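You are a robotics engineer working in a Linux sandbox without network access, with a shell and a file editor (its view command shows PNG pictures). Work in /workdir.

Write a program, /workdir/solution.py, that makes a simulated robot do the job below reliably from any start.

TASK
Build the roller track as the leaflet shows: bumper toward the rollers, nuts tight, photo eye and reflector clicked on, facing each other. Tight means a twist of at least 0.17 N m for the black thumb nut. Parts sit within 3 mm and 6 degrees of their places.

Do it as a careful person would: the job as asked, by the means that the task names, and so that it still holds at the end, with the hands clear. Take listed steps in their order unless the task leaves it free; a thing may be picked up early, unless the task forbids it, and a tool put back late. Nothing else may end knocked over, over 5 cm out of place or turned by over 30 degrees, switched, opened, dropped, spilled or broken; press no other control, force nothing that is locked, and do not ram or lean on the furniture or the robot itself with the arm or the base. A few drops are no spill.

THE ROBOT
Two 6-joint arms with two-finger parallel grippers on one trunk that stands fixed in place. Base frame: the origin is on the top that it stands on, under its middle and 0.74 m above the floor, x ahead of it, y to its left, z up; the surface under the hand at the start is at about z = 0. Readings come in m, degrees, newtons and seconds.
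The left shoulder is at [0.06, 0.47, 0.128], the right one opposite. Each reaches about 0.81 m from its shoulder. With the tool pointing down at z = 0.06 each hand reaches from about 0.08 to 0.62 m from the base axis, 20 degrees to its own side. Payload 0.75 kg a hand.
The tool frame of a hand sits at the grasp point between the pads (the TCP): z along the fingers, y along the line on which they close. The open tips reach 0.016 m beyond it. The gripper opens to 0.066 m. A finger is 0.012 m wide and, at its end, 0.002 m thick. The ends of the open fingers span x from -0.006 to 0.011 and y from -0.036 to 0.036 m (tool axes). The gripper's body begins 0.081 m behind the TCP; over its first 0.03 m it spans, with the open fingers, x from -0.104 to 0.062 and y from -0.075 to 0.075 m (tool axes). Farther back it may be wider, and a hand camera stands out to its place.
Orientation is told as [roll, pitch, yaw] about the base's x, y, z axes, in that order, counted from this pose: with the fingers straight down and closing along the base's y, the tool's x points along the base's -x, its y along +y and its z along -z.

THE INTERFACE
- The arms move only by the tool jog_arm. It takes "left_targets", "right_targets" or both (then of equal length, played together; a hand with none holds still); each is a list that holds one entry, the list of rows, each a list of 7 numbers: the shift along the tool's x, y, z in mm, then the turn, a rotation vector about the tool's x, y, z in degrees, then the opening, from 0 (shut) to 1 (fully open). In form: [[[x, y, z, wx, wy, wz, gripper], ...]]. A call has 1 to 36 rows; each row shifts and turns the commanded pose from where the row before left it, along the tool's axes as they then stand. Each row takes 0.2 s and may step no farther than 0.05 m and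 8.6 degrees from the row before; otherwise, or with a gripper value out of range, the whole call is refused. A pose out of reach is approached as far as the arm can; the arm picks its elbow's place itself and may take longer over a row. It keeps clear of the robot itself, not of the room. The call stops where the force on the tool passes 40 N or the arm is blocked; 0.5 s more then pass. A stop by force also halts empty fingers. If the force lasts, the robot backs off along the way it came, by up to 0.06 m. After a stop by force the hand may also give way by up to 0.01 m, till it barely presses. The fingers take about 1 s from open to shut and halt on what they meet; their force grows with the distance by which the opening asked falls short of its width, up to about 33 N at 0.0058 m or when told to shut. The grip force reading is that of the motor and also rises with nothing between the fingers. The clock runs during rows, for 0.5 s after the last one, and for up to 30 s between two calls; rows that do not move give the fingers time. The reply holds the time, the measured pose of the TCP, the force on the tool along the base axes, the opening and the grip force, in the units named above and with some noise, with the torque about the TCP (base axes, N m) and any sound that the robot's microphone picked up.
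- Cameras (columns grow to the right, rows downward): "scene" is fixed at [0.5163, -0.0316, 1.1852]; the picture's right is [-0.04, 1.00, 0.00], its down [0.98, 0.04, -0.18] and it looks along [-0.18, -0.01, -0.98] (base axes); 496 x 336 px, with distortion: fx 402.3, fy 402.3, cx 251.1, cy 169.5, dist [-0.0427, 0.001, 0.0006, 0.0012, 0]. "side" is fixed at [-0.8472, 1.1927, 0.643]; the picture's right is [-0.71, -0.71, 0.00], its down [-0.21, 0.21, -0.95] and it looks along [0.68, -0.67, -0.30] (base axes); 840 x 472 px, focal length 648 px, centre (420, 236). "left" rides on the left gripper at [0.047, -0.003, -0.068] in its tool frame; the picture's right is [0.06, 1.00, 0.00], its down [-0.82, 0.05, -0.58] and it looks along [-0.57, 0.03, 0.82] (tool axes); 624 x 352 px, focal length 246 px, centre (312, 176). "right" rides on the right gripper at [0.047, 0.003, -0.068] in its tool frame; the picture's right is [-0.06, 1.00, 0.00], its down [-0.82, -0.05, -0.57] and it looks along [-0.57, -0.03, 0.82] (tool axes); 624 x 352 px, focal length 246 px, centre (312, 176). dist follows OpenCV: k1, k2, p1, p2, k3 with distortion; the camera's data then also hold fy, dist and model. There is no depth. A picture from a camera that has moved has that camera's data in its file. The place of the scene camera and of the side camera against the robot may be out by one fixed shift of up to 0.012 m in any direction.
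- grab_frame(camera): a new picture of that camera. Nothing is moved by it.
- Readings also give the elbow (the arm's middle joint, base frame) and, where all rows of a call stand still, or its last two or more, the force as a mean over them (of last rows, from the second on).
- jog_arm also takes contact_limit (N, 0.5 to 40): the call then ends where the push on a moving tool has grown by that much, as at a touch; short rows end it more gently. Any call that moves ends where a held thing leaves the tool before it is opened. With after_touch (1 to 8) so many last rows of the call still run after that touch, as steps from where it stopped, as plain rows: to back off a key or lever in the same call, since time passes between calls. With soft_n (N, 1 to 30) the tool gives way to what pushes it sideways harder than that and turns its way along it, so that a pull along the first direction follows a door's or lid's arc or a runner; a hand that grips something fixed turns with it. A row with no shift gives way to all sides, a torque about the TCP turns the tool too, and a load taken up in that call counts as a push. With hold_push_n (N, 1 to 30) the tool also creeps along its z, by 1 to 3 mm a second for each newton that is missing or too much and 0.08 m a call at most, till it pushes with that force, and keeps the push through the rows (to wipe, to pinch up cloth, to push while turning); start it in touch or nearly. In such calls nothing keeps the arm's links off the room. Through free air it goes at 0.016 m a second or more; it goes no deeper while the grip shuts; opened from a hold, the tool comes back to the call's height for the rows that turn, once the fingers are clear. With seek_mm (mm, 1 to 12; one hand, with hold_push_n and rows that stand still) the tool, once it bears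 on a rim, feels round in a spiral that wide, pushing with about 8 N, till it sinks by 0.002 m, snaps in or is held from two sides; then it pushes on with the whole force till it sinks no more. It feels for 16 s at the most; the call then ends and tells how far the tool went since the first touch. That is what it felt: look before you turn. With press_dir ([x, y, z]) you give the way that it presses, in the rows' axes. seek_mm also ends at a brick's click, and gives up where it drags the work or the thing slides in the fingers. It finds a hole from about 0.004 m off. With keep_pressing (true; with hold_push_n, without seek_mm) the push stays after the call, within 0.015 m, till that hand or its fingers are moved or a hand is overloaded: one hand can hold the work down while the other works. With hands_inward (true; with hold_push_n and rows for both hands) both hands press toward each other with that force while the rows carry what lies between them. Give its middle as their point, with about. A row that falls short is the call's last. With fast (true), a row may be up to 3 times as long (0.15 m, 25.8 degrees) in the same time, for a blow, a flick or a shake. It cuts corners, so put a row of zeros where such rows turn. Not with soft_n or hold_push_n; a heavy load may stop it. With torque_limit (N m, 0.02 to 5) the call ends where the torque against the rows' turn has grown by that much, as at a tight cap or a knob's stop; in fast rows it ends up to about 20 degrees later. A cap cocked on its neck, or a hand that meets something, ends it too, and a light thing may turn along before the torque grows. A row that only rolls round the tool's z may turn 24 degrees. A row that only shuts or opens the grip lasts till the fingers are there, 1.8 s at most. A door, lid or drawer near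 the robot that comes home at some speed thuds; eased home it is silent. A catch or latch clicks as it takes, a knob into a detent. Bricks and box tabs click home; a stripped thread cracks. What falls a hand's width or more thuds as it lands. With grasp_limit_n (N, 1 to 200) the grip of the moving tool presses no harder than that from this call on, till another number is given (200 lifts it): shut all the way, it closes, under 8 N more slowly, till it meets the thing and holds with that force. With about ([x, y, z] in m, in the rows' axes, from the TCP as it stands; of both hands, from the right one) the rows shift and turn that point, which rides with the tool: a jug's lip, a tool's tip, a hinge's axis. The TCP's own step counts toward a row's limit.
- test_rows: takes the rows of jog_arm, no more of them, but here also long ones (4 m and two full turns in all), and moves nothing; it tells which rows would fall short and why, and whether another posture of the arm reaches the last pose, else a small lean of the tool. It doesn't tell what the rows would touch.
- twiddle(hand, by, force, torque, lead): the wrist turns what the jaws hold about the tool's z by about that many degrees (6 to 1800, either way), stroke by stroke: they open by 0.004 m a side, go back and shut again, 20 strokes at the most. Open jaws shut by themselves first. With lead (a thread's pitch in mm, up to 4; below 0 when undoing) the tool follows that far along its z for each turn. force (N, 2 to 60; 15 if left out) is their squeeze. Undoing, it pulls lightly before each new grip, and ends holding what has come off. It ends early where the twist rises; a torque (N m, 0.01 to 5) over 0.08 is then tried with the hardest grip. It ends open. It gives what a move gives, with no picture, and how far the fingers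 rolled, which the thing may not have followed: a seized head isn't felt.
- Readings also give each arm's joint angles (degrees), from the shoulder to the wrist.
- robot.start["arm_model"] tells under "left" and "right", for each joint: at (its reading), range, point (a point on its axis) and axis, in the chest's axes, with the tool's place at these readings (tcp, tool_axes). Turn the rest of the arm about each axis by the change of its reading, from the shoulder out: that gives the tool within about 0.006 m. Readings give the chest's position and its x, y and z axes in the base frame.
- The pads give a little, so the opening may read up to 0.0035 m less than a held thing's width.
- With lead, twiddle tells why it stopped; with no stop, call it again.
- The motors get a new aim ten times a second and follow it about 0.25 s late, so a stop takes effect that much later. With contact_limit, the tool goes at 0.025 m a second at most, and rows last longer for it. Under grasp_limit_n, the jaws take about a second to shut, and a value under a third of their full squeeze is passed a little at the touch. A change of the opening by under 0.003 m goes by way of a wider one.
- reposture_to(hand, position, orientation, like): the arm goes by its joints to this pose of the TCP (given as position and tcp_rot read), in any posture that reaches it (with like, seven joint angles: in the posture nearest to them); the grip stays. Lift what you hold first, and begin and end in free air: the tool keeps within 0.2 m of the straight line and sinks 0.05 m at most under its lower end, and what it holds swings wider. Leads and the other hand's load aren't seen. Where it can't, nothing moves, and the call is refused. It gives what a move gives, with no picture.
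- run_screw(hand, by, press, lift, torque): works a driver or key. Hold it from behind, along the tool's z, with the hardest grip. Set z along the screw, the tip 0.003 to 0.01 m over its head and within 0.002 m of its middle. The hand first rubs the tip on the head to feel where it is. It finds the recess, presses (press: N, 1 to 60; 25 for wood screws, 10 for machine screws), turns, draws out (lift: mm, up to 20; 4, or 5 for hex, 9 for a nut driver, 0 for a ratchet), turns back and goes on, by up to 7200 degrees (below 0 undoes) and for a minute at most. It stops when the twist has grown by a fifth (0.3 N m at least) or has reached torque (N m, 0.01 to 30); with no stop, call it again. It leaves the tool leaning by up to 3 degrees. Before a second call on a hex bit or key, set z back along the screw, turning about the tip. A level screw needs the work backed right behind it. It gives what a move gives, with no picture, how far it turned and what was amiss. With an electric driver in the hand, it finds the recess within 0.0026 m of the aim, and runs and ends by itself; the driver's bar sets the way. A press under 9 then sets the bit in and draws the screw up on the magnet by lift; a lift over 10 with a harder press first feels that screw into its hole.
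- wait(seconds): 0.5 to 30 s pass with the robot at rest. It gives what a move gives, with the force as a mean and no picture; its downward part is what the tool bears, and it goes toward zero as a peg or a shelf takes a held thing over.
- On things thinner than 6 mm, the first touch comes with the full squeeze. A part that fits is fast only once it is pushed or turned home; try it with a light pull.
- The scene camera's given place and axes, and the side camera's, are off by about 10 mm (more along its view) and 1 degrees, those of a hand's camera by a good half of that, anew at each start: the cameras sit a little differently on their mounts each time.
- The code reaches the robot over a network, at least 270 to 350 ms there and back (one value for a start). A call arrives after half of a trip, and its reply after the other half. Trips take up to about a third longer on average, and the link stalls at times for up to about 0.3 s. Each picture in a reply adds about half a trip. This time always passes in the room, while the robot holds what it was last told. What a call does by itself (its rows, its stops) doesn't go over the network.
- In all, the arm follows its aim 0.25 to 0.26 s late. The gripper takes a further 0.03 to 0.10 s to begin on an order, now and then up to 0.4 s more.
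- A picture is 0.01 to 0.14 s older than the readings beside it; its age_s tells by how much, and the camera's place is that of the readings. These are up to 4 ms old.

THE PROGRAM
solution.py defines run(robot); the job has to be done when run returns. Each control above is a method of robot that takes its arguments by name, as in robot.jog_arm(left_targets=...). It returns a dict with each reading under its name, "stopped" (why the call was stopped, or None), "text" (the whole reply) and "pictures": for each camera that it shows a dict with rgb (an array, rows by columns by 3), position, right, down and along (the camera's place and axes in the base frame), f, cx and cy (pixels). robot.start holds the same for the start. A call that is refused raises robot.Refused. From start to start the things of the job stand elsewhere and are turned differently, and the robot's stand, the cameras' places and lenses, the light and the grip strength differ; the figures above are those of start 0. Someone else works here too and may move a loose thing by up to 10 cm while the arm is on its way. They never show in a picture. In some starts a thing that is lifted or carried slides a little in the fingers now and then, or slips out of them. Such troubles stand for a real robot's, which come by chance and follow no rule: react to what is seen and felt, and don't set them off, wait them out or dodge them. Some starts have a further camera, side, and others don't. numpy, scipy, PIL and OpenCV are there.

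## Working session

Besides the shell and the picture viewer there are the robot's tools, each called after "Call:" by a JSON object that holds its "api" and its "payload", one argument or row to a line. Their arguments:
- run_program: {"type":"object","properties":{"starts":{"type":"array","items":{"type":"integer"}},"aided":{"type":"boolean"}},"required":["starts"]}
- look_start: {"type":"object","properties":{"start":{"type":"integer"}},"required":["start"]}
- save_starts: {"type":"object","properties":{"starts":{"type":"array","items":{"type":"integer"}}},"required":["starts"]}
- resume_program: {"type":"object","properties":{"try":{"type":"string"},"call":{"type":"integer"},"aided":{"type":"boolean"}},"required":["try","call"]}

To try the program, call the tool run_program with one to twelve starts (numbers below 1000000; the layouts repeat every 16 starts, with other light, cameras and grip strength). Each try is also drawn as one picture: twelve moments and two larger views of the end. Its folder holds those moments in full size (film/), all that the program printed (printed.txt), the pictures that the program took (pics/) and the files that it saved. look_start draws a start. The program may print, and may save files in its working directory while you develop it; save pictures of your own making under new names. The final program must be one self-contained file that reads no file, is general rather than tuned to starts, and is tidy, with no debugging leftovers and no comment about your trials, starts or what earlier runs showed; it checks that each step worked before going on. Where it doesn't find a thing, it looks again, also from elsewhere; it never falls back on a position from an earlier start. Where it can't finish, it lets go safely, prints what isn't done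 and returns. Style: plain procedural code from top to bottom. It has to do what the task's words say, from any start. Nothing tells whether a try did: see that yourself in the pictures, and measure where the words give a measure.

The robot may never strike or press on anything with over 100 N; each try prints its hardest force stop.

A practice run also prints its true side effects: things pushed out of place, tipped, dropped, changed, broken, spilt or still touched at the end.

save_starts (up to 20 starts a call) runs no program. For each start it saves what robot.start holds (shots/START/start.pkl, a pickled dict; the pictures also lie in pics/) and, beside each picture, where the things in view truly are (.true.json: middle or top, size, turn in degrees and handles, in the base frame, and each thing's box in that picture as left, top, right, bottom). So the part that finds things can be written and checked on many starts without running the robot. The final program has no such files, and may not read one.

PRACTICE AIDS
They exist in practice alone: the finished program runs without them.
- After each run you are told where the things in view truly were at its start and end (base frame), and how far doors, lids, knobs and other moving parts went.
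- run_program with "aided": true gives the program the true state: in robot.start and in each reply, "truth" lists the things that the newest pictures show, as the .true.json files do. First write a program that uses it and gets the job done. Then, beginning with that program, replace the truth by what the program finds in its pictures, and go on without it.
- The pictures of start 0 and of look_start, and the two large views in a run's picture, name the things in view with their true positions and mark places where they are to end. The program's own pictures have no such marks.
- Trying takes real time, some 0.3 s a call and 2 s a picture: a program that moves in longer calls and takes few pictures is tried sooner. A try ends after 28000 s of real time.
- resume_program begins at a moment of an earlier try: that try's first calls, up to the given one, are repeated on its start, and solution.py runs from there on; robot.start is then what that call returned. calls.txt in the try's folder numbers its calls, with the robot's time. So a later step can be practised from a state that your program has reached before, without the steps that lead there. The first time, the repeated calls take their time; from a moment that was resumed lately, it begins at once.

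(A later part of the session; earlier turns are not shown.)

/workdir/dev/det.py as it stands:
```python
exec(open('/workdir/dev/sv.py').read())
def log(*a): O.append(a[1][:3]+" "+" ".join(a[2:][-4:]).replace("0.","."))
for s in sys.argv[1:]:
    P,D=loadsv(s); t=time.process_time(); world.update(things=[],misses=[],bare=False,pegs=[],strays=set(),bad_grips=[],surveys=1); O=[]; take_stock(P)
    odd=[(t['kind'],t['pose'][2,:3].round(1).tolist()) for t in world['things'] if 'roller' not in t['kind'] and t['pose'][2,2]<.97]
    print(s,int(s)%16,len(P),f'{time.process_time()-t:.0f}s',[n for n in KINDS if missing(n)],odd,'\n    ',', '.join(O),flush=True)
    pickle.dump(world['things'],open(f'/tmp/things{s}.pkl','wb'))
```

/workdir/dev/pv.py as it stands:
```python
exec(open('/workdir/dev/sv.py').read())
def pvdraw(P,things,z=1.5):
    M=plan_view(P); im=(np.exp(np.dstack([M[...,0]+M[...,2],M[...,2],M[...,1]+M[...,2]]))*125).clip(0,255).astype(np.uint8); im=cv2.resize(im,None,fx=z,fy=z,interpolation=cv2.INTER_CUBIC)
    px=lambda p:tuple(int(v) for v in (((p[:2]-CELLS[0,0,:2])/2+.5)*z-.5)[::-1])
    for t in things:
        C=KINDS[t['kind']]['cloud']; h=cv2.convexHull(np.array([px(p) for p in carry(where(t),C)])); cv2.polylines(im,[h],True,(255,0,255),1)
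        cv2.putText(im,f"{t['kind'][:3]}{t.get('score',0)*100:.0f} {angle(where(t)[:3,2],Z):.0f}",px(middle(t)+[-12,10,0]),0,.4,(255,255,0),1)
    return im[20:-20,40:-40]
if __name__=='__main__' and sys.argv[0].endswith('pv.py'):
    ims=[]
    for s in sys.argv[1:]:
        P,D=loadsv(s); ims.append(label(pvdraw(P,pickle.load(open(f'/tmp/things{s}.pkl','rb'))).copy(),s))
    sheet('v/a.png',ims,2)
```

```bash
cd /workdir; cp -r src src_023
for s in 87 88 89 90 91 94 70 68 34; do echo "=== $s"; grep -h "DROP\|PRINT\|FAILED\|CRASH" runs/023_start$s/log.txt | cut -c1-150 | head -32; done
```

```text
=== 87
[0 0s] DROPS [['roller', 5], ['nut', 2], ['end stop', 0]]
[141 319s] PRINT fit the steel roller: the fingers missed the steel roller
[252 546s] DROP steel roller at [271.08 -29.11 118.77] in bed [ 86.24  10.41 118.77]
[254 549s] PRINT fit the steel roller: the steel roller slipped out of the fingers
[286 657s] PRINT fit the steel roller: the steel roller is not where it was
[401 928s] DROP end stop at [305.25  57.59 108.77] in bed [  0.2   47.22 108.77]
[403 930s] PRINT fit the end stop: the end stop slipped out of the fingers
[538 1257s] PRINT fit the rail: the rail does not go in
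[563 1307s] PRINT fit the rail: the rail does not go home
[570 1332s] PRINT fit the rail: the rail has to be looked at and taken anew
[598 1388s] PRINT fit the rail: the rail does not go home
[609 1410s] PRINT fit the rail: the rail does not go home
[615 1425s] PRINT fit the rail: the rail has to be looked at and taken anew
[639 1476s] PRINT fit the rail: the rail does not go home
[650 1498s] PRINT fit the rail: the rail does not go home
[656 1512s] PRINT fit the rail: the rail has to be looked at and taken anew
[681 1565s] PRINT fit the rail: the rail does not go home
[681 1565s] FAILED fit the rail
[916 2061s] DROP nut at [341.11 125.71 123.52] in bed [-67.45  84.25 123.52]
[918 2064s] PRINT fit the nut: the nut slipped out of the fingers
[1103 2469s] PRINT fit the nut: the nut has to be looked at and taken anew
[1117 2546s] PRINT fit the nut: the nut has to be looked at and taken anew
[1131 2623s] PRINT fit the nut: the nut has to be looked at and taken anew
[1145 2700s] PRINT fit the nut: the nut has to be looked at and taken anew
[1159 2776s] PRINT fit the nut: the nut has to be looked at and taken anew
[1173 2854s] PRINT fit the nut: the nut has to be looked at and taken anew
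[1187 2931s] PRINT fit the nut: the nut has to be looked at and taken anew
[1201 3008s] PRINT fit the nut: the nut has to be looked at and taken anew
[1215 3085s] PRINT fit the nut: the nut has to be looked at and taken anew
[1218 3123s] CRASH Traceback (most recent call last):
[1218 3123s] FAILED fit the nut
[1279 3262s] PRINT The roller track is built.
=== 88
[0 0s] DROPS [['roller', 4], ['rail', 0], ['photo eye', 0]]
[71 179s] PRINT fit the strip: the strip slipped out of the fingers
[243 553s] DROP steel roller at [275.11 -44.91 117.51] in bed [ 41.98 -25.23 117.51]
[245 556s] PRINT fit the steel roller: the steel roller slipped out of the fingers
[279 671s] PRINT fit the steel roller: the steel roller is not where it was
[310 782s] PRINT fit the steel roller: the right arm does not get there
[312 784s] PRINT fit the steel roller: the right arm does not get there
[314 786s] PRINT fit the steel roller: the right arm does not get there
[316 789s] PRINT fit the steel roller: the right arm does not get there
[318 792s] PRINT fit the steel roller: the right arm does not get there
[320 794s] PRINT fit the steel roller: the right arm does not get there
[322 796s] PRINT fit the steel roller: the right arm does not get there
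[324 799s] PRINT fit the steel roller: the right arm does not get there
[324 799s] FAILED fit the steel roller
[326 801s] PRINT clear: the right arm does not get there
[327 805s] PRINT clear: the right arm does not get there
[329 809s] PRINT clear: the right arm does not get there
[331 814s] PRINT clear: the right arm does not get there
[333 819s] PRINT clear: the right arm does not get there
[335 825s] PRINT clear: the right arm does not get there
[337 829s] PRINT clear: the right arm does not get there
[339 831s] PRINT clear: the right arm does not get there
[341 833s] PRINT clear: the right arm does not get there
[343 836s] PRINT clear: the right arm does not get there
[344 837s] PRINT fit the steel roller: the right arm does not get there
[346 839s] PRINT fit the steel roller: the right arm does not get there
[348 841s] PRINT fit the steel roller: the right arm does not get there
[350 843s] PRINT fit the steel roller: the right arm does not get there
[352 845s] PRINT fit the steel roller: the right arm does not get there
[354 847s] PRINT fit the steel roller: the right arm does not get there
[356 849s] PRINT fit the steel roller: the right arm does not get there
[358 851s] PRINT fit the steel roller: the right arm does not get there
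=== 89
[0 0s] DROPS [['roller', 7], ['strip', 1], ['nut', 1]]
[94 233s] DROP strip at [253.16  45.08 121.03] in bed [-32.07 -61.63 121.03]
[96 236s] PRINT fit the strip: the strip slipped out of the fingers
[176 446s] PRINT fit the strip: the strip is not where it was
[209 562s] PRINT fit the strip: the strip is not where it was
[288 782s] PRINT fit the strip: the fingers missed the strip
[301 816s] PRINT fit the strip: the strip is not where it was
[353 958s] CRASH Traceback (most recent call last):
[353 958s] FAILED fit the strip
[354 962s] PRINT Not done: fit the strip; fit the steel roller; fit the steel roller; fit the steel roller; fit the steel roller; fit the steel roller
=== 90
[0 0s] DROPS [['roller', 5], ['reflector', 0], ['roller', 2]]
[116 271s] PRINT fit the steel roller: the steel roller slipped out of the fingers
[183 425s] DROP steel roller at [327.39 -33.59 121.76] in bed [-19.46  14.51 121.76]
[185 428s] PRINT fit the steel roller: the steel roller slipped out of the fingers
[267 644s] PRINT fit the steel roller: the steel roller is not where it was
[285 688s] DROP steel roller at [ 368.64 -147.52  119.31] in bed [ 93.32  59.54 119.31]
[287 690s] PRINT fit the steel roller: the steel roller slipped out of the fingers
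[336 891s] PRINT fit the steel roller: the fingers missed the steel roller
[343 932s] PRINT fit the steel roller: stopped in row 1 (right hand): the force on the tool passed its limit at 47 N (the readings are from after the 
[356 982s] PRINT fit the steel roller: the fingers missed the steel roller
[360 1018s] PRINT fit the steel roller: the steel roller has to be looked at and taken anew
[399 1163s] PRINT fit the steel roller: the fingers missed the steel roller
[412 1191s] PRINT fit the steel roller: the steel roller is not where it was
[452 1302s] PRINT fit the steel roller: the fingers missed the steel roller
[454 1305s] PRINT fit the steel roller: the right arm does not get there
[457 1310s] PRINT fit the steel roller: the right arm does not get there
[459 1312s] PRINT fit the steel roller: the right arm does not get there
[459 1312s] FAILED fit the steel roller
[462 1316s] PRINT clear: the right arm does not get there
[464 1318s] PRINT clear: the right arm does not get there
[468 1323s] PRINT clear: the right arm does not get there
[472 1328s] PRINT clear: the right arm does not get there
[476 1333s] PRINT clear: the right arm does not get there
[496 1397s] PRINT fit the orange roller: the right hand does not come to its place
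[502 1431s] PRINT fit the orange roller: the orange roller has to be looked at and taken anew
[519 1497s] PRINT fit the orange roller: the fingers missed the orange roller
[570 1612s] PRINT fit the orange roller: the orange roller does not go in
[571 1614s] PRINT fit the orange roller: the right arm does not get there
[572 1616s] PRINT fit the orange roller: the orange roller has turned in the fingers
[573 1648s] PRINT fit the orange roller: the right arm does not get there
[576 1655s] PRINT fit the orange roller: the right arm does not get there
[577 1656s] PRINT fit the orange roller: the right arm does not get there
=== 91
[0 0s] DROPS [['roller', 6], ['end stop', 0], ['photo eye', 0]]
[255 644s] PRINT fit the steel roller: stopped in row 4 (left hand): the force on the tool passed its limit at 50 N (the readings are from after the s
[267 746s] PRINT fit the steel roller: stopped in row 4 (left hand): the force on the tool passed its limit at 44 N (the readings are from after the s
[274 782s] PRINT fit the steel roller: stopped in row 3 (left hand): the force on the tool passed its limit at 45 N (the readings are from after the s
[282 826s] PRINT fit the steel roller: the fingers missed the steel roller
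[291 919s] PRINT fit the steel roller: stopped in row 5 (left hand): the force on the tool passed its limit at 64 N (the readings are from after the s
[296 958s] PRINT fit the steel roller: stopped in row 5 (left hand): the force on the tool passed its limit at 49 N (the readings are from after the s
[311 1075s] PRINT fit the steel roller: stopped in row 5 (left hand): the force on the tool passed its limit at 45 N (the readings are from after the 
[320 1119s] PRINT fit the steel roller: stopped in row 1 (left hand): the force on the tool passed its limit at 40 N (the readings are from after the 
[328 1188s] PRINT fit the steel roller: stopped in row 1 (left hand): the force on the tool passed its limit at 50 N (the readings are from after the 
[333 1226s] PRINT fit the steel roller: stopped in row 5 (left hand): the force on the tool passed its limit at 52 N (the readings are from after the 
[333 1226s] FAILED fit the steel roller
[375 1325s] DROP orange roller at [ 317.66 -139.37  118.35] in bed [123.45  -1.07 118.35]
[377 1328s] PRINT fit the orange roller: the orange roller slipped out of the fingers
[487 1574s] PRINT fit the orange roller: no orange roller was found
[598 1830s] PRINT fit the orange roller: no orange roller was found
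[630 1952s] PRINT fit the orange roller: the orange roller is not where it was
[659 2046s] CRASH Traceback (most recent call last):
[659 2046s] FAILED fit the orange roller
[668 2067s] PRINT fit the end stop: the end stop slipped out of the fingers
[698 2155s] DROP end stop at [ 314.89 -163.84  109.56] in bed [146.94  -3.14 109.56]
[700 2157s] PRINT fit the end stop: the end stop slipped out of the fingers
[812 2416s] PRINT fit the end stop: no end stop was found
[924 2681s] PRINT fit the end stop: no end stop was found
[955 2800s] CRASH Traceback (most recent call last):
[955 2800s] FAILED fit the end stop
[956 2806s] PRINT Not done: fit the end stop; fit the rail; fit the rail; fit the nut; fit the nut; fit the nut; fit the nut; fit the reflector; fit t
=== 94
[0 0s] DROPS [['roller', 1], ['rail', 0], ['nut', 3]]
[143 321s] DROP steel roller at [321.46 103.2  118.7 ] in bed [-55.13   8.78 118.7 ]
[145 324s] PRINT fit the steel roller: the steel roller slipped out of the fingers
[408 885s] DROP rail at [361.56 199.23 117.85] in bed [-150.86   49.09  117.85]
[410 888s] PRINT fit the rail: the rail slipped out of the fingers
[453 1005s] PRINT fit the rail: the rail does not go home
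[463 1019s] PRINT fit the rail: the rail does not go home
[469 1036s] PRINT fit the rail: the rail has to be looked at and taken anew
[493 1088s] PRINT fit the rail: the rail does not go home
[504 1103s] PRINT fit the rail: the rail does not go home
[510 1121s] PRINT fit the rail: the rail has to be looked at and taken anew
[592 1278s] PRINT fit the rail: the fingers missed the rail
[682 1518s] PRINT fit the nut: the bed had to be found anew
[978 2056s] DROP nut at [235.85  16.72 122.84] in bed [ 30.84 -74.86 122.84]
[980 2059s] PRINT fit the nut: the nut slipped out of the fingers
[1115 2386s] PRINT fit the reflector: the reflector is not where it was
[1177 2542s] PRINT The roller track is built.
=== 70
[0 0s] DROPS [['roller', 5], ['strip', 0], ['roller', 2]]
[72 188s] DROP strip at [335.31  70.95 120.84] in bed [ 14.41  34.43 120.84]
[74 191s] PRINT fit the strip: the strip slipped out of the fingers
[214 536s] DROP steel roller at [377.84  40.71 121.73] in bed [ 54.19   0.67 121.73]
[216 539s] PRINT fit the steel roller: the steel roller slipped out of the fingers
[312 769s] DROP steel roller at [325.95   9.91 119.94] in bed [ -0.38 -25.92 119.94]
[314 772s] PRINT fit the steel roller: the steel roller slipped out of the fingers
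[429 1075s] PRINT fit the steel roller: stopped in row 4 (left hand): the force on the tool passed its limit at 57 N (the readings are from after the 
[434 1085s] PRINT fit the steel roller: stopped in row 6 (left hand): the force on the tool passed its limit at 44 N (the readings are from after the 
[442 1130s] PRINT fit the steel roller: stopped in row 1 (left hand): the force on the tool passed its limit at 42 N (the readings are from after the 
[463 1240s] PRINT fit the steel roller: the left hand does not come to its place
[464 1241s] PRINT fit the steel roller: stopped in row 1 (left hand): the force on the tool passed its limit at 46 N (the readings are from after the 
[472 1267s] PRINT fit the steel roller: stopped in row 1 (left hand): the force on the tool passed its limit at 40 N (the readings are from after the 
[483 1313s] PRINT fit the steel roller: stopped in row 1 (left hand): the force on the tool passed its limit at 44 N (the readings are from after the 
[491 1355s] PRINT fit the steel roller: stopped in row 1 (left hand): the force on the tool passed its limit at 46 N (the readings are from after the 
[500 1400s] PRINT fit the steel roller: stopped in row 1 (left hand): the force on the tool passed its limit at 40 N (the readings are from after the 
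[506 1441s] PRINT fit the steel roller: stopped in row 1 (left hand): the force on the tool passed its limit at 42 N (the readings are from after the 
[506 1441s] FAILED fit the steel roller
[1137 2697s] PRINT The roller track is built.
=== 68
[0 0s] DROPS [['roller', 4], ['reflector', 0], ['roller', 3]]
[112 264s] PRINT fit the steel roller: stopped in row 3 (right hand): the force on the tool passed its limit at 40 N (the readings are from after the 
[204 483s] DROP steel roller at [272.17 -29.38 123.34] in bed [-23.21   8.56 123.34]
[206 486s] PRINT fit the steel roller: the steel roller slipped out of the fingers
[248 615s] DROP steel roller at [263.71 -38.22 120.95] in bed [-14.7    0.81 120.95]
[250 618s] PRINT fit the steel roller: the steel roller slipped out of the fingers
[343 870s] PRINT fit the steel roller: the steel roller does not sit in its place
[390 952s] PRINT fit the steel roller: the steel roller does not go in
[430 1026s] PRINT fit the steel roller: the steel roller does not go in
[437 1045s] PRINT fit the steel roller: the steel roller has to be looked at and taken anew
[451 1091s] PRINT fit the steel roller: the steel roller is not where it was
[500 1197s] CRASH Traceback (most recent call last):
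[500 1197s] FAILED fit the steel roller
[675 1581s] PRINT fit the rail: the rail does not go home
[688 1605s] PRINT fit the rail: the rail does not go home
[694 1621s] PRINT fit the rail: the rail has to be looked at and taken anew
[748 1721s] PRINT fit the rail: the rail does not go home
[762 1749s] PRINT fit the rail: the rail does not go home
[768 1766s] PRINT fit the rail: the rail has to be looked at and taken anew
[819 1867s] PRINT fit the rail: the rail does not go in
[834 1896s] PRINT fit the rail: the rail does not go home
[840 1911s] PRINT fit the rail: the rail has to be looked at and taken anew
[865 1966s] PRINT fit the rail: the rail does not go home
[865 1966s] FAILED fit the rail
[1349 2953s] DROP reflector at [313.89 -63.29 122.75] in bed [ 10.61  52.74 122.75]
[1351 2956s] PRINT fit the reflector: the reflector slipped out of the fingers
[1471 3288s] PRINT fit the reflector: the reflector is not where it was
[1551 3506s] PRINT fit the reflector: the reflector is not where it was
[1597 3648s] CRASH Traceback (most recent call last):
[1597 3648s] FAILED fit the reflector
[1598 3650s] PRINT Not done: fit the reflector; fit the photo eye
=== 34
[0 0s] DROPS [['roller', 1], ['nut', 0], ['roller', 0]]
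[117 306s] DROP steel roller at [291.93  -3.11 115.14] in bed [  1.57  54.15 115.14]
[119 309s] PRINT fit the steel roller: the steel roller slipped out of the fingers
[160 458s] DROP steel roller at [393.79  47.81 117.34] in bed [-100.55    2.49  117.34]
[162 461s] PRINT fit the steel roller: the steel roller slipped out of the fingers
[272 727s] PRINT fit the steel roller: the steel roller slipped out of the fingers
[287 768s] PRINT fit the steel roller: the steel roller slipped out of the fingers
[303 810s] PRINT fit the steel roller: the fingers missed the steel roller
[363 942s] PRINT fit the steel roller: the steel roller slipped out of the fingers
[396 1023s] PRINT fit the orange roller: the orange roller is not where it was
[563 1453s] DROP nut at [ 369.15 -118.94  124.61] in bed [-75.46 169.02 124.61]
[565 1456s] PRINT fit the nut: the nut slipped out of the fingers
[707 1753s] PRINT fit the nut: the nut does not sit in its place
[899 2128s] PRINT fit the nut: the nut has to be looked at and taken anew
[911 2199s] PRINT fit the nut: the nut has to be looked at and taken anew
[925 2279s] PRINT fit the nut: the nut has to be looked at and taken anew
[939 2359s] PRINT fit the nut: the nut has to be looked at and taken anew
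[953 2439s] PRINT fit the nut: the nut has to be looked at and taken anew
[967 2518s] PRINT fit the nut: the nut has to be looked at and taken anew
[981 2597s] PRINT fit the nut: the nut has to be looked at and taken anew
[995 2677s] PRINT fit the nut: the nut has to be looked at and taken anew
[1009 2756s] PRINT fit the nut: the nut has to be looked at and taken anew
[1023 2837s] PRINT fit the nut: the nut has to be looked at and taken anew
[1023 2837s] FAILED fit the nut
[1090 3048s] PRINT The roller track is built.
```

```bash
cd /workdir && awk '/\[24[0-9] /,/\[283 /' runs/023_start91/log.txt | cut -c1-330 | head -50; echo; awk '/\[41[0-9] /,/\[465 /' runs/023_start70/log.txt | cut -c1-330 | head -60
```

```text
[247 586s] hold inf 24 [ 3.66 -0.62 -0.73] 
[247 586s] PLAN steel roller left 11.624098941384744 False False [259.04 414.57  10.  ] lean 44.9999985412394 x 16.8000000000064
[251 637s] hold 7.501261886368986 24 [ 0.05 -5.76 -1.31] 
[254 642s]   hold_at 2 [ 0.4 -0.4  0.5]
[255 644s]   > jog_arm {} F [-1.9, 2.1, 0.6] M [0.2, 0.03, -0.03] open 0.0208 0.0 stops so far: 1, the hardest at 50 N / stopped in row 4 (left hand): the force on the tool passed its limit at 50 N (the readings are from after the stop); the commanded pose is now the measured one
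[255 644s] PRINT fit the steel roller: stopped in row 4 (left hand): the force on the tool passed its limit at 50 N (the readings are from after the stop); the commanded pose is now the measured one
[256 645s]   > jog_arm {} F [-2.9, 0.6, 9.4] M [-0.15, 0.03, -0.06] open 0.0256 0.0 stops so far: 1, the hardest at 50 N
[257 648s]   > jog_arm {} F [-0.1, -0.5, -6.4] M [-0.3, -0.09, -0.1] open 0.027 0.0 stops so far: 1, the hardest at 50 N
[257 648s] PLAN steel roller left 7.67062380320273 False False [259.09 408.82   8.69] lean 20.926525135565374 x 27.885456374557176
[258 681s]   > jog_arm {} F [1.9, 0.5, 3.9] M [0.0, 0.26, 0.06] open 0.056 0.1 stops so far: 1, the hardest at 50 N
[259 681s] hold 2.026075583372728 24 [35.82 -1.92 -0.34] 
[259 681s] PLAN steel roller left 4.347800079287842 False False [294.9  406.9    8.35] lean 15.000753886066535 x 24.8000000000064
[260 692s]   > jog_arm {} F [2.0, -0.7, 4.5] M [0.08, 0.28, 0.11] open 0.056 0.1 stops so far: 1, the hardest at 50 N
[261 692s] hold 2.1205562034336802 30 [47.07 -2.99 -0.47] 
[261 692s] PLAN steel roller left 4.26078473674757 False False [341.97 403.9    7.88] lean 15.199671313267375 x 13.932618337205152
[262 713s]   > jog_arm {} F [2.2, 0.6, 4.2] M [0.02, 0.26, 0.08] open 0.056 0.1 stops so far: 1, the hardest at 50 N
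[263 713s] hold 0.9098614350298283 36 [51.99  1.54 -0.23] 
[263 713s] PLAN steel roller left 4.478779545717968 False False [393.96 405.44   7.64] lean 21.172740225030882 x 13.93261833720515
[264 742s]   > jog_arm {} F [1.4, -0.6, 4.2] M [0.11, 0.25, 0.16] open 0.056 0.1 stops so far: 1, the hardest at 50 N
[265 742s] hold 1.7777777777777777 24 [ 0.05  2.17 -0.16] 
[266 744s]   > jog_arm {} F [2.3, -1.5, 5.5] M [0.09, 0.24, 0.17] open 0.024 0.0 stops so far: 1, the hardest at 50 N
[266 744s]   hold_at 0 [-0.5 -0.4  0.7]
[267 746s]   > jog_arm {} F [-0.6, -0.7, 5.8] M [-0.2, 0.07, 0.0] open 0.0252 0.0 stops so far: 2, the hardest at 50 N / stopped in row 4 (left hand): the force on the tool passed its limit at 44 N (the readings are from after the stop); the commanded pose is now the measured one
[267 746s] PRINT fit the steel roller: stopped in row 4 (left hand): the force on the tool passed its limit at 44 N (the readings are from after the stop); the commanded pose is now the measured one
[268 747s]   > jog_arm {} F [-3.6, 2.6, 1.8] M [-0.06, -0.17, -0.11] open 0.0308 0.2 stops so far: 2, the hardest at 50 N
[269 750s]   > jog_arm {} F [0.9, 0.9, -6.8] M [-0.08, -0.29, -0.16] open 0.0312 0.1 stops so far: 2, the hardest at 50 N
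[269 750s] PLAN steel roller left 5.337585209727273 False False [394.02 407.62   7.49] lean 21.10591557828633 x -34.06738166279485
[270 777s]   > jog_arm {} F [1.7, -1.1, 4.8] M [0.06, 0.21, 0.14] open 0.0562 0.0 stops so far: 2, the hardest at 50 N
[271 777s] hold 2.2697786773519724 24 [-1.47 -4.02  2.41] 
[272 779s]   > jog_arm {} F [1.4, -1.7, 3.9] M [0.16, 0.25, 0.23] open 0.0242 0.0 stops so far: 2, the hardest at 50 N
[273 780s]   > jog_arm {} F [-4.6, 3.8, -0.9] M [-0.29, -0.15, -0.03] open 0.0242 0.0 stops so far: 2, the hardest at 50 N
[273 780s]   hold_at 1 [ 0.   0.7 -0.5]
[274 782s]   > jog_arm {} F [-4.2, 1.8, 4.1] M [-0.3, -0.14, -0.1] open 0.0254 0.1 stops so far: 3, the hardest at 50 N / stopped in row 3 (left hand): the force on the tool passed its limit at 45 N (the readings are from after the stop); the commanded pose is now the measured one
[274 782s] PRINT fit the steel roller: stopped in row 3 (left hand): the force on the tool passed its limit at 45 N (the readings are from after the stop); the commanded pose is now the measured one
[275 783s]   > jog_arm {} F [1.0, -0.1, 6.7] M [0.16, 0.26, 0.15] open 0.0306 0.0 stops so far: 3, the hardest at 50 N
[276 786s]   > jog_arm {} F [-0.1, -0.2, -5.7] M [-0.12, -0.26, -0.15] open 0.0312 0.0 stops so far: 3, the hardest at 50 N
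[276 786s] PLAN steel roller left 8.392824527273516 False False [392.54 403.6    9.89] lean 21.091741422419926 x 27.885456374557176
[277 819s]   > jog_arm {} F [1.2, 0.0, 3.5] M [0.01, 0.27, 0.09] open 0.0562 0.0 stops so far: 3, the hardest at 50 N
[278 819s] hold 2.2584246502886125 24 [ 0.2   0.58 -1.56] 
[279 822s]   > jog_arm {} F [3.3, -0.7, 3.1] M [0.03, 0.28, 0.15] open 0.0242 0.1 stops so far: 3, the hardest at 50 N
[279 822s]   hold_at 0 [ 0.1 -0.5 -0.6]
[280 823s]   > jog_arm {} F [3.9, -4.3, 21.9] M [-0.26, 0.34, 0.13] open 0.0236 0.2 stops so far: 3, the hardest at 50 N
[280 823s] at grip [  0.45   1.12 -11.09  -0.31   1.51   0.37]
[280 823s] closed 23.599999999999998 20
[281 824s]   > jog_arm {} F [3.2, -3.9, 23.7] M [-0.22, 0.37, 0.14] open 0.0236 0.1 stops so far: 3, the hardest at 50 N
[282 826s]   > jog_arm {} F [-0.2, 0.2, -5.8] M [-0.02, -0.34, -0.06] open 0.0242 0.1 stops so far: 3, the hardest at 50 N
[282 826s] PRINT fit the steel roller: the fingers missed the steel roller
[283 827s]   > jog_arm {} F [-0.2, 0.2, -4.4] M [-0.12, -0.08, -0.07] open 0.0302 0.1 stops so far: 3, the hardest at 50 N

[410 1010s]   hold_at 2 [ 0.2 -0.5 -1. ]
[410 1010s] hover ['right'] [-0.12 -0.53 19.41  0.17 -0.52 20.05] TRUE-est [0.7 0.2 0.2] yaw -180 tilt 2
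[412 1012s]   p130 BED m0.44 n511 [ 0.2  -0.15 -0.01  0.03 -0.04 -0.01] sd [0.1 0.2 0.1 0.1 0.1 0.1] 0.1s
[412 1012s] down 17 [ 0.28 -0.39 10.87  0.4  -0.39 10.03] TRUE-est [ 0.4  0.  -0.5] yaw -180 tilt 2
[414 1014s]   p131 BED m0.42 n502 [ 0.1  -0.11 -0.04  0.01 -0.   -0.  ] sd [0.1 0.2 0.1 0.1 0.1 0.1] 0.1s
[414 1014s] down 11 [0.14 0.96 6.44 0.25 0.96 5.48] TRUE-est [ 0.7  0.7 -0.1] yaw -180 tilt 2
[415 1016s] seated 2 [-1.21  0.33  0.51 -0.55  0.33 -0.35] [1.1 4.  7.1] TRUE-est [ 0.7  0.4 -0.2] yaw -180 tilt 2
[418 1019s]   p132 BED m0.49 n639 [ 0.08  0.18  0.03  0.02 -0.02 -0.03] sd [0.1 0.2 0.2 0.2 0.1 0.1] 0.0s
[418 1019s] result [ 0.05  0.27 -0.43  0.45  0.28  0.06] [ 0.   -0.22  0.18] TRUE-est [0.6 0.3 0.1] yaw -180 tilt 15
[418 1019s] CHECKPOINT 10
[418 1019s] ===== fit the steel roller cpu 64
[420 1026s] PLAN steel roller left 8.034145148483411 False False [258.69 411.39   5.94] lean 29.99060744657528 x 24.8000000000064
[423 1064s] hold inf 24 [-4.68 -5.65 -3.69] 
[423 1064s] PLAN steel roller left 3.1239952322001803 False False [254.01 405.74   2.25] lean 14.98901914909072 x 24.8000000000064
[425 1068s] hold 1.048348214510492 27.0 [33.52 -4.08 -0.28] 
[425 1068s] PLAN steel roller left 1.3347192570634128 False False [287.53 401.66   1.97] lean 14.988569288779633 x 16.8000000000064
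[427 1071s] hold 1.4903665982610343 27.0 [-0.19  1.27 -1.51] 
[428 1073s]   hold_at 0 [0.7 0.2 0.3]
[429 1075s]   > jog_arm {} F [-2.5, 2.0, 6.3] M [-0.23, -0.23, -0.09] open 0.0275 0.0 stops so far: 1, the hardest at 57 N / stopped in row 4 (left hand): the force on the tool passed its limit at 57 N (the readings are from after the stop); the commanded pose is now the measured one
[429 1075s] PRINT fit the steel roller: stopped in row 4 (left hand): the force on the tool passed its limit at 57 N (the readings are from after the stop); the commanded pose is now the measured one
[430 1076s]   > jog_arm {} F [-4.8, 4.4, 7.7] M [-0.21, -0.26, -0.1] open 0.032 0.1 stops so far: 1, the hardest at 57 N
[431 1080s]   > jog_arm {} F [0.2, 0.1, -6.4] M [-0.08, -0.29, -0.06] open 0.0335 0.0 stops so far: 1, the hardest at 57 N
[431 1080s] PLAN steel roller left 3.8540337137038603 False False [287.34 402.93   0.47] lean 14.989496920702932 x -23.1999999999936
[432 1082s]   > jog_arm {} F [0.6, -1.4, 4.1] M [0.07, 0.18, 0.07] open 0.0565 0.0 stops so far: 1, the hardest at 57 N
[433 1082s] hold 2.233928176007692 24 [-0.93  2.54 -9.2 ] 
[434 1085s]   > jog_arm {} F [-0.8, -1.3, 0.0] M [-0.24, -0.12, 0.04] open 0.0248 0.7 stops so far: 2, the hardest at 57 N / stopped in row 6 (left hand): the force on the tool passed its limit at 44 N (the readings are from after the stop); the commanded pose is now the measured one
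[434 1085s] PRINT fit the steel roller: stopped in row 6 (left hand): the force on the tool passed its limit at 44 N (the readings are from after the stop); the commanded pose is now the measured one
[435 1086s]   > jog_arm {} F [3.4, -0.2, -1.0] M [-0.08, -0.08, 0.04] open 0.0295 0.0 stops so far: 2, the hardest at 57 N
[436 1090s]   > jog_arm {} F [0.4, 0.1, -6.3] M [-0.1, -0.26, -0.07] open 0.0305 0.0 stops so far: 2, the hardest at 57 N
[436 1090s] PLAN steel roller left 8.632570464107951 False False [286.41 405.47  -8.73] lean 14.970574420653568 x 24.8000000000064
[437 1122s]   > jog_arm {} F [0.2, -1.1, 4.3] M [0.07, 0.21, 0.1] open 0.0565 0.1 stops so far: 2, the hardest at 57 N
[438 1122s] hold 2.5746305077609426 24 [33.57 -0.26  0.13] 
[438 1122s] PLAN steel roller left 3.935016022525356 False False [319.98 405.21  -8.6 ] lean 14.969013575912738 x 24.8000000000064
[439 1126s]   > jog_arm {} F [1.4, -0.3, 3.7] M [0.11, 0.2, 0.09] open 0.0565 0.1 stops so far: 2, the hardest at 57 N
[440 1126s] hold 2.0132183730281934 24 [-0.44  0.73  0.19] 
[441 1128s]   > jog_arm {} F [-3.9, -3.3, 28.6] M [-0.08, 0.54, 0.13] open 0.0232 0.0 stops so far: 2, the hardest at 57 N
[442 1130s]   > jog_arm {} F [-2.4, 1.8, 6.5] M [-0.33, -0.08, -0.06] open 0.0253 0.2 stops so far: 3, the hardest at 57 N / stopped in row 1 (left hand): the force on the tool passed its limit at 42 N (the readings are from after the stop); the commanded pose is now the measured one
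[442 1130s]   hold_at 1 [ 0.1 -3.1  6.6]
[442 1130s] PRINT fit the steel roller: stopped in row 1 (left hand): the force on the tool passed its limit at 42 N (the readings are from after the stop); the commanded pose is now the measured one
[443 1131s]   > jog_arm {} F [-1.6, 2.0, 7.4] M [-0.09, 0.06, -0.07] open 0.03 0.2 stops so far: 3, the hardest at 57 N
[444 1134s]   > jog_arm {} F [0.7, 0.0, -6.2] M [-0.08, -0.26, -0.06] open 0.0312 0.1 stops so far: 3, the hardest at 57 N
[444 1134s] PLAN steel roller left 9.421824615133943 False False [319.54 405.94  -8.41] lean 14.979396760054357 x 24.8000000000064
[445 1166s]   > jog_arm {} F [1.3, -0.1, 4.1] M [0.08, 0.19, 0.06] open 0.0563 0.1 stops so far: 3, the hardest at 57 N
[446 1166s] hold 2.6421028944352654 24 [35.   -0.69 -1.19] 
[446 1166s] PLAN steel roller left 4.744434494339515 False False [354.55 405.25  -9.6 ] lean 14.990498772577546 x 24.8000000000064
[447 1182s]   > jog_arm {} F [1.7, -1.4, 5.0] M [0.06, 0.21, 0.11] open 0.0563 0.0 stops so far: 3, the hardest at 57 N
[448 1182s] hold 2.8852619400337205 24 [-20.13   0.65  -0.63] 
[448 1182s] PLAN steel roller left 8.250741404405161 False False [334.41 405.9  -10.23] lean 14.986738723821787 x 24.8000000000064
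[449 1215s]   > jog_arm {} F [2.4, -0.2, 4.0] M [0.04, 0.24, 0.12] open 0.0563 0.1 stops so far: 3, the hardest at 57 N
[450 1215s] hold 1.873888274339437 24 [52.56 -0.26  2.25] 
[450 1215s] PLAN steel roller left 2.569120418150908 False False [386.97 405.64  -7.98] lean 14.970205504699072 x 16.8000000000064
[451 1219s]   > jog_arm {} F [1.1, -1.0, 4.2] M [0.07, 0.28, 0.09] open 0.0563 0.1 stops so far: 3, the hardest at 57 N
[452 1219s] hold 3.404375306475868 24 [50.84 -0.75 -2.04] 
[452 1219s] PLAN steel roller left 4.118455832172901 False False [437.81 404.89 -10.02] lean 14.980832238024224 x 16.8000000000064
[453 1228s]   > jog_arm {} F [2.0, 0.1, 4.6] M [0.13, 0.22, 0.08] open 0.0563 0.0 stops so far: 3, the hardest at 57 N
[454 1228s] hold 1.8755472149687429 24 [-2.62  0.77  2.48] 
[455 1231s]   > jog_arm {} F [-2.9, -1.6, 18.1] M [-0.09, 0.51, 0.15] open 0.0235 0.1 stops so far: 3, the hardest at 57 N
[456 1232s]   > jog_arm {} F [-10.1, -0.8, 21.9] M [-0.03, 0.56, 0.12] open 0.0235 0.0 stops so far: 3, the hardest at 57 N
[457 1233s]   > jog_arm {} F [-6.6, -3.8, 26.7] M [-0.06, 0.63, 0.03] open 0.023 0.0 stops so far: 3, the hardest at 57 N
[458 1234s]   > jog_arm {} F [-13.9, 0.0, 27.2] M [-0.24, 0.34, -0.04] open 0.023 0.1 stops so far: 3, the hardest at 57 N
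```

```bash
cd /workdir && for s in 87 88 89 90 91 94 70 68 34; do echo $s $(grep -h -m8 "stock" runs/023_start$s/log.txt | cut -d' ' -f6- | sed 's/0\././g' | tr '\n' '|'); done; python dev/det.py 70 91 && python dev/pv.py 70 91
```

```text
87 rail .73 .70 .14 .08|strip .47 .46 .13 .07|end stop .47 .13 .04|orange roller .46 .45 .04 .03|steel roller .44 .37 .36 .36 .36 .34 .34 .32|photo eye .41|nut .63 .63 .62 .62 .62 .60|reflector .37 .31 .31|
88 rail .77 .74 .09 .07|strip .51 .50 .16 .10|end stop .56 .09 .06|orange roller .47 .46 .05 .05|steel roller .40 .40 .40 .39 .39 .39 .39 .38|photo eye .47|nut .71 .71 .66 .66 .66 .66|reflector .40 .24 .21|
89 rail .83 .73 .08 .02|strip .60 .58 .08 .06|end stop .59 .11 .09|orange roller .46 .30 .07 .05|steel roller .32 .31 .30 .29 .27 .24 .22 .22|photo eye .37|nut .53 .53 .52 .51 .49 .48|reflector .32 .32 .26|
90 rail .76 .75 .14 .11|strip .49 .44 .18 .07|end stop .28 .10 .09|orange roller .47 .47 .07 .04|steel roller .45 .44 .39 .38 .38 .37 .33 .27|photo eye .47|nut .68 .67 .65 .65 .65 .65|reflector .51 .51 .29|
91 rail .78 .77 .19 .04|strip .47 .43 .13 .09|end stop .53 .09 .09|orange roller .44 .43 .04 .04|steel roller .34 .32 .31 .31 .28 .28 .27 .26|photo eye .36|nut .58 .58 .58 .52 .52 .52|reflector .37 .37 .20|
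94 rail .66 .61 .14 .08|strip .57 .46 .06 .06|end stop .50 .11 .05|orange roller .39 .37 .03 .03|steel roller .32 .28 .27 .27 .26 .25 .24 .24|photo eye .46 .45|nut .52 .51 .50 .48 .47 .47|reflector .39 .38 .38|
70 rail .80 .76 .05 .03|strip .52 .48 .08 .06|end stop .54 .09 .07|orange roller .41 .39 .04 .04|steel roller .32 .31 .31 .31 .30 .29 .24 .24|photo eye .43|nut .61 .61 .60 .60 .59 .52|reflector .43 .29 .20|
68 rail .82 .77 .09 .07|strip .51 .46 .16 .09|end stop .33 .14 .03|orange roller .46 .45 .06 .05|steel roller .45 .45 .41 .36 .35 .35 .34 .34|photo eye .45|nut .67 .66 .66 .62 .61 .60|reflector .35 .20 .18|
34 rail .82 .74 .17 .10|strip .56 .49 .07 .06|end stop .48 .12 .11|orange roller .46 .45 .05 .04|steel roller .45 .45 .43 .43 .37 .36 .35 .35|photo eye .46|nut .64 .64 .63 .63 .61 .61|reflector .42 .30 .20|
70 6 20 23s [] [] 
     rai .80 .76 .05 .03, str .53 .48 .09 .08, end .54 .09 .07, ora .41 .39 .05 .04, ste .30 .30 .24 .24, pho .43, nut .60 .60 .59 .52, ref .42 .42 .28
91 11 20 20s [] [] 
     rai .78 .77 .19 .04, str .47 .43 .16 .09, end .53 .09 .09, ora .44 .43 .04 .04, ste .28 .27 .27 .27, pho .37, nut .58 .52 .52 .52, ref .38 .37 .20
```

View /workdir/v/a.png

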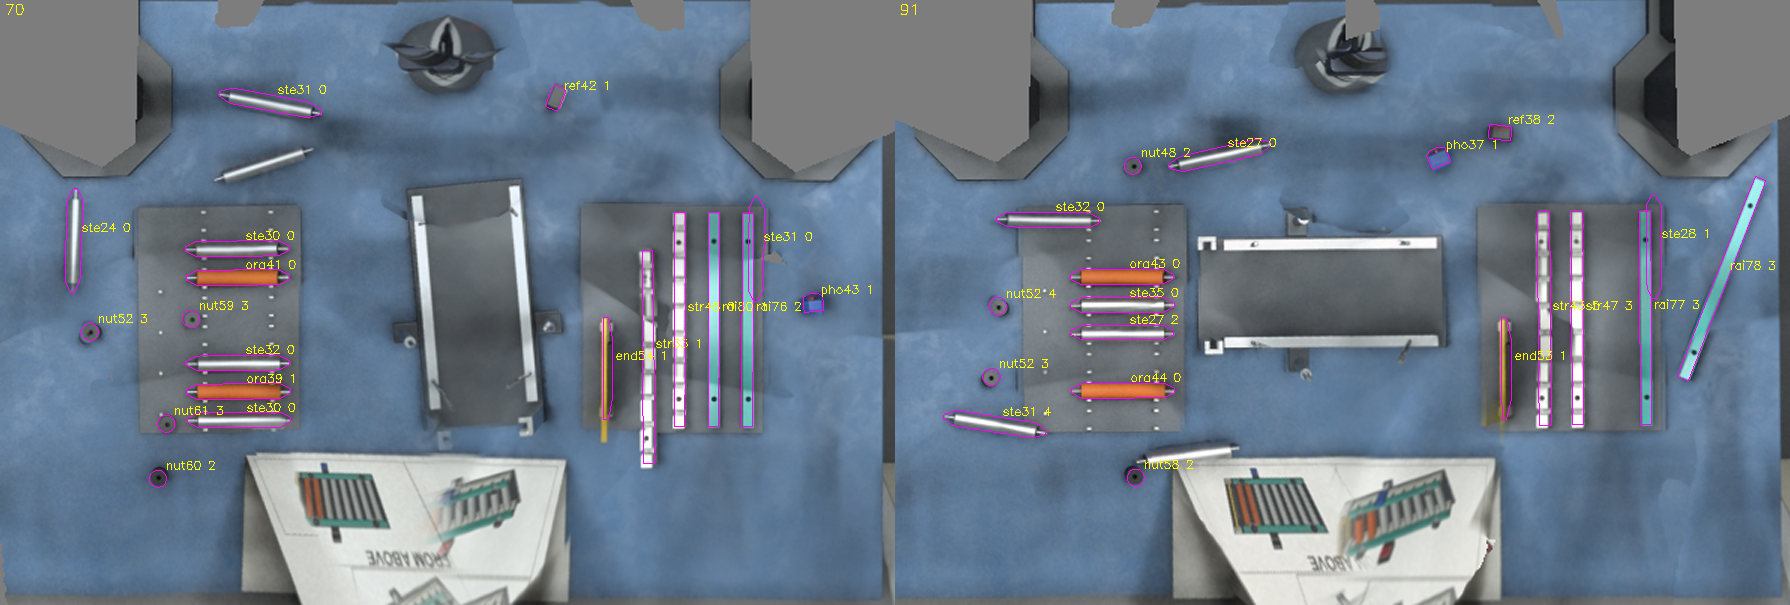

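```bash
cd /workdir && awk '/\[243 /,/\[314 /' runs/023_start88/log.txt | grep -v " BED \|jog_arm {} F.*open [0-9.]* [0-9.]* *$" | cut -c1-420 | head -50; awk '$1>=303 && $1<=313' runs/023_start88/moves.txt | awk '{printf "%s %s %s %s n%s | aim1", $1,$2,$3,$4,$5; for(i=19;i<=24;i++) printf " %.0f",$i; printf " | read"; for(i=25;i<=30;i++) printf " %.0f",$i; print ""}'
```

```text
[243 553s] DROP steel roller at [275.11 -44.91 117.51] in bed [ 41.98 -25.23 117.51]
[245 556s] PRINT fit the steel roller: the steel roller slipped out of the fingers
[254 583s] STRAY steel roller [  66. -254.] 59.99999999999999 False (np.float64(0.01), array([  66., -254.,   14.]), array([0., 0., 1.]))
[261 610s] STRAY steel roller [278. -32.] 13.846153846153847 True (np.float64(0.19), array([273.45, -25.7 ,  32.7 ]), array([ 0.28, -0.03,  0.96]))
[268 637s] STRAY steel roller [ 326. -560.] 50.0 False (np.float64(0.01), array([ 326., -560.,   14.]), array([0., 0., 1.]))
[274 656s] STRAY steel roller [ 350. -560.] 20.0 False (np.float64(0.01), array([ 350., -560.,   14.]), array([0., 0., 1.]))
[274 656s] PLAN steel roller right 0.3738693140598098 False False [273.45 -25.7   32.7 ] lean 16.5413986682968 x 16.8000000000064
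[279 671s] PRINT fit the steel roller: the steel roller is not where it was
[287 698s] STRAY steel roller [ 334. -554.] 173.0769230769231 False (np.float64(0.01), array([ 334., -554.,   14.]), array([0., 0., 1.]))
[293 717s] STRAY steel roller [  66. -254.] 59.99999999999999 False (np.float64(0.01), array([  66., -254.,   14.]), array([0., 0., 1.]))
[300 744s] STRAY steel roller [278. -32.] 13.846153846153847 True (np.float64(0.17), array([273.67, -24.68,  33.08]), array([ 0.29, -0.04,  0.96]))
[308 775s] STRAY steel roller [ -36. -560.] 41.53846153846154 False (np.float64(0.03), array([ -36., -560.,   14.]), array([0., 0., 1.]))
[308 775s] PLAN steel roller right 0.374746632885032 False False [273.67 -24.68  33.08] lean 21.107709202693673 x 16.8000000000064
[309 780s]   > jog_arm {} F [-2.4, -0.6, 4.2] M [0.06, 0.23, 0.04] open 0.0556 0.1 right hand out of reach, approached as far as the arm can: row 14 (row 14: joint 1 at its end (1 is at the shoulder); short by 0.024 m and 2.0 degrees)
[310 782s]   > jog_arm {} F [-1.2, -4.6, 4.7] M [-0.23, -0.08, 0.13] open 0.0556 0.0 right hand out of reach, approached as far as the arm can: row 5 (row 5: the arm would meet the robot's body; short by 0.009 m and 4.0 degrees)
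[310 782s] PRINT fit the steel roller: the right arm does not get there
[310 782s] PLAN steel roller right 0.374746632885032 False False [273.67 -24.68  33.08] lean 21.107709202693673 x 16.8000000000064
[311 783s]   > jog_arm {} F [-0.6, -4.0, 3.5] M [-0.22, -0.04, 0.12] open 0.0556 0.1 right hand out of reach, approached as far as the arm can: row 1 (row 1: the arm can't take that pose from this posture; short by 0.029 m and 8.0 degrees)
[312 784s]   > jog_arm {} F [-1.7, -3.8, 2.6] M [-0.22, -0.04, 0.15] open 0.0556 0.0 right hand out of reach, approached as far as the arm can: row 1 (row 1: the arm can't take that pose from this posture; short by 0.01 m and 4.0 degrees)
[312 784s] PRINT fit the steel roller: the right arm does not get there
[312 784s] PLAN steel roller right 0.374746632885032 False False [273.67 -24.68  33.08] lean 21.107709202693673 x 16.8000000000064
[313 786s]   > jog_arm {} F [-1.1, -3.3, 2.6] M [-0.19, -0.03, 0.13] open 0.0556 0.1 right hand out of reach, approached as far as the arm can: row 1 (row 1: the arm can't take that pose from this posture; short by 0.028 m and 8.0 degrees)
[314 786s]   > jog_arm {} F [-1.8, -3.8, 3.7] M [-0.19, -0.03, 0.12] open 0.0556 0.1 right hand out of reach, approached as far as the arm can: row 1 (row 1: the arm can't take that pose from this posture; short by 0.01 m and 4.0 degrees)
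303 763.3 right follow<travel n80 | aim1 -101 -18 129 -9 76 139 | read -101 -18 129 -9 76 139
305 769.0 right follow<travel n21 | aim1 -147 -20 127 8 90 30 | read -147 -20 127 8 90 31
307 774.9 right follow<travel n23 | aim1 -96 -12 127 -22 94 -31 | read -97 -12 127 -22 94 -31
310 781.5 right follow<travel n58 | aim1 62 28 81 -1 49 -141 | read -100 -64 139 -23 103 -119
312 784.0 right follow<travel n72 | aim1 62 28 81 -1 49 -141 | read -100 -64 139 -23 103 -119
```

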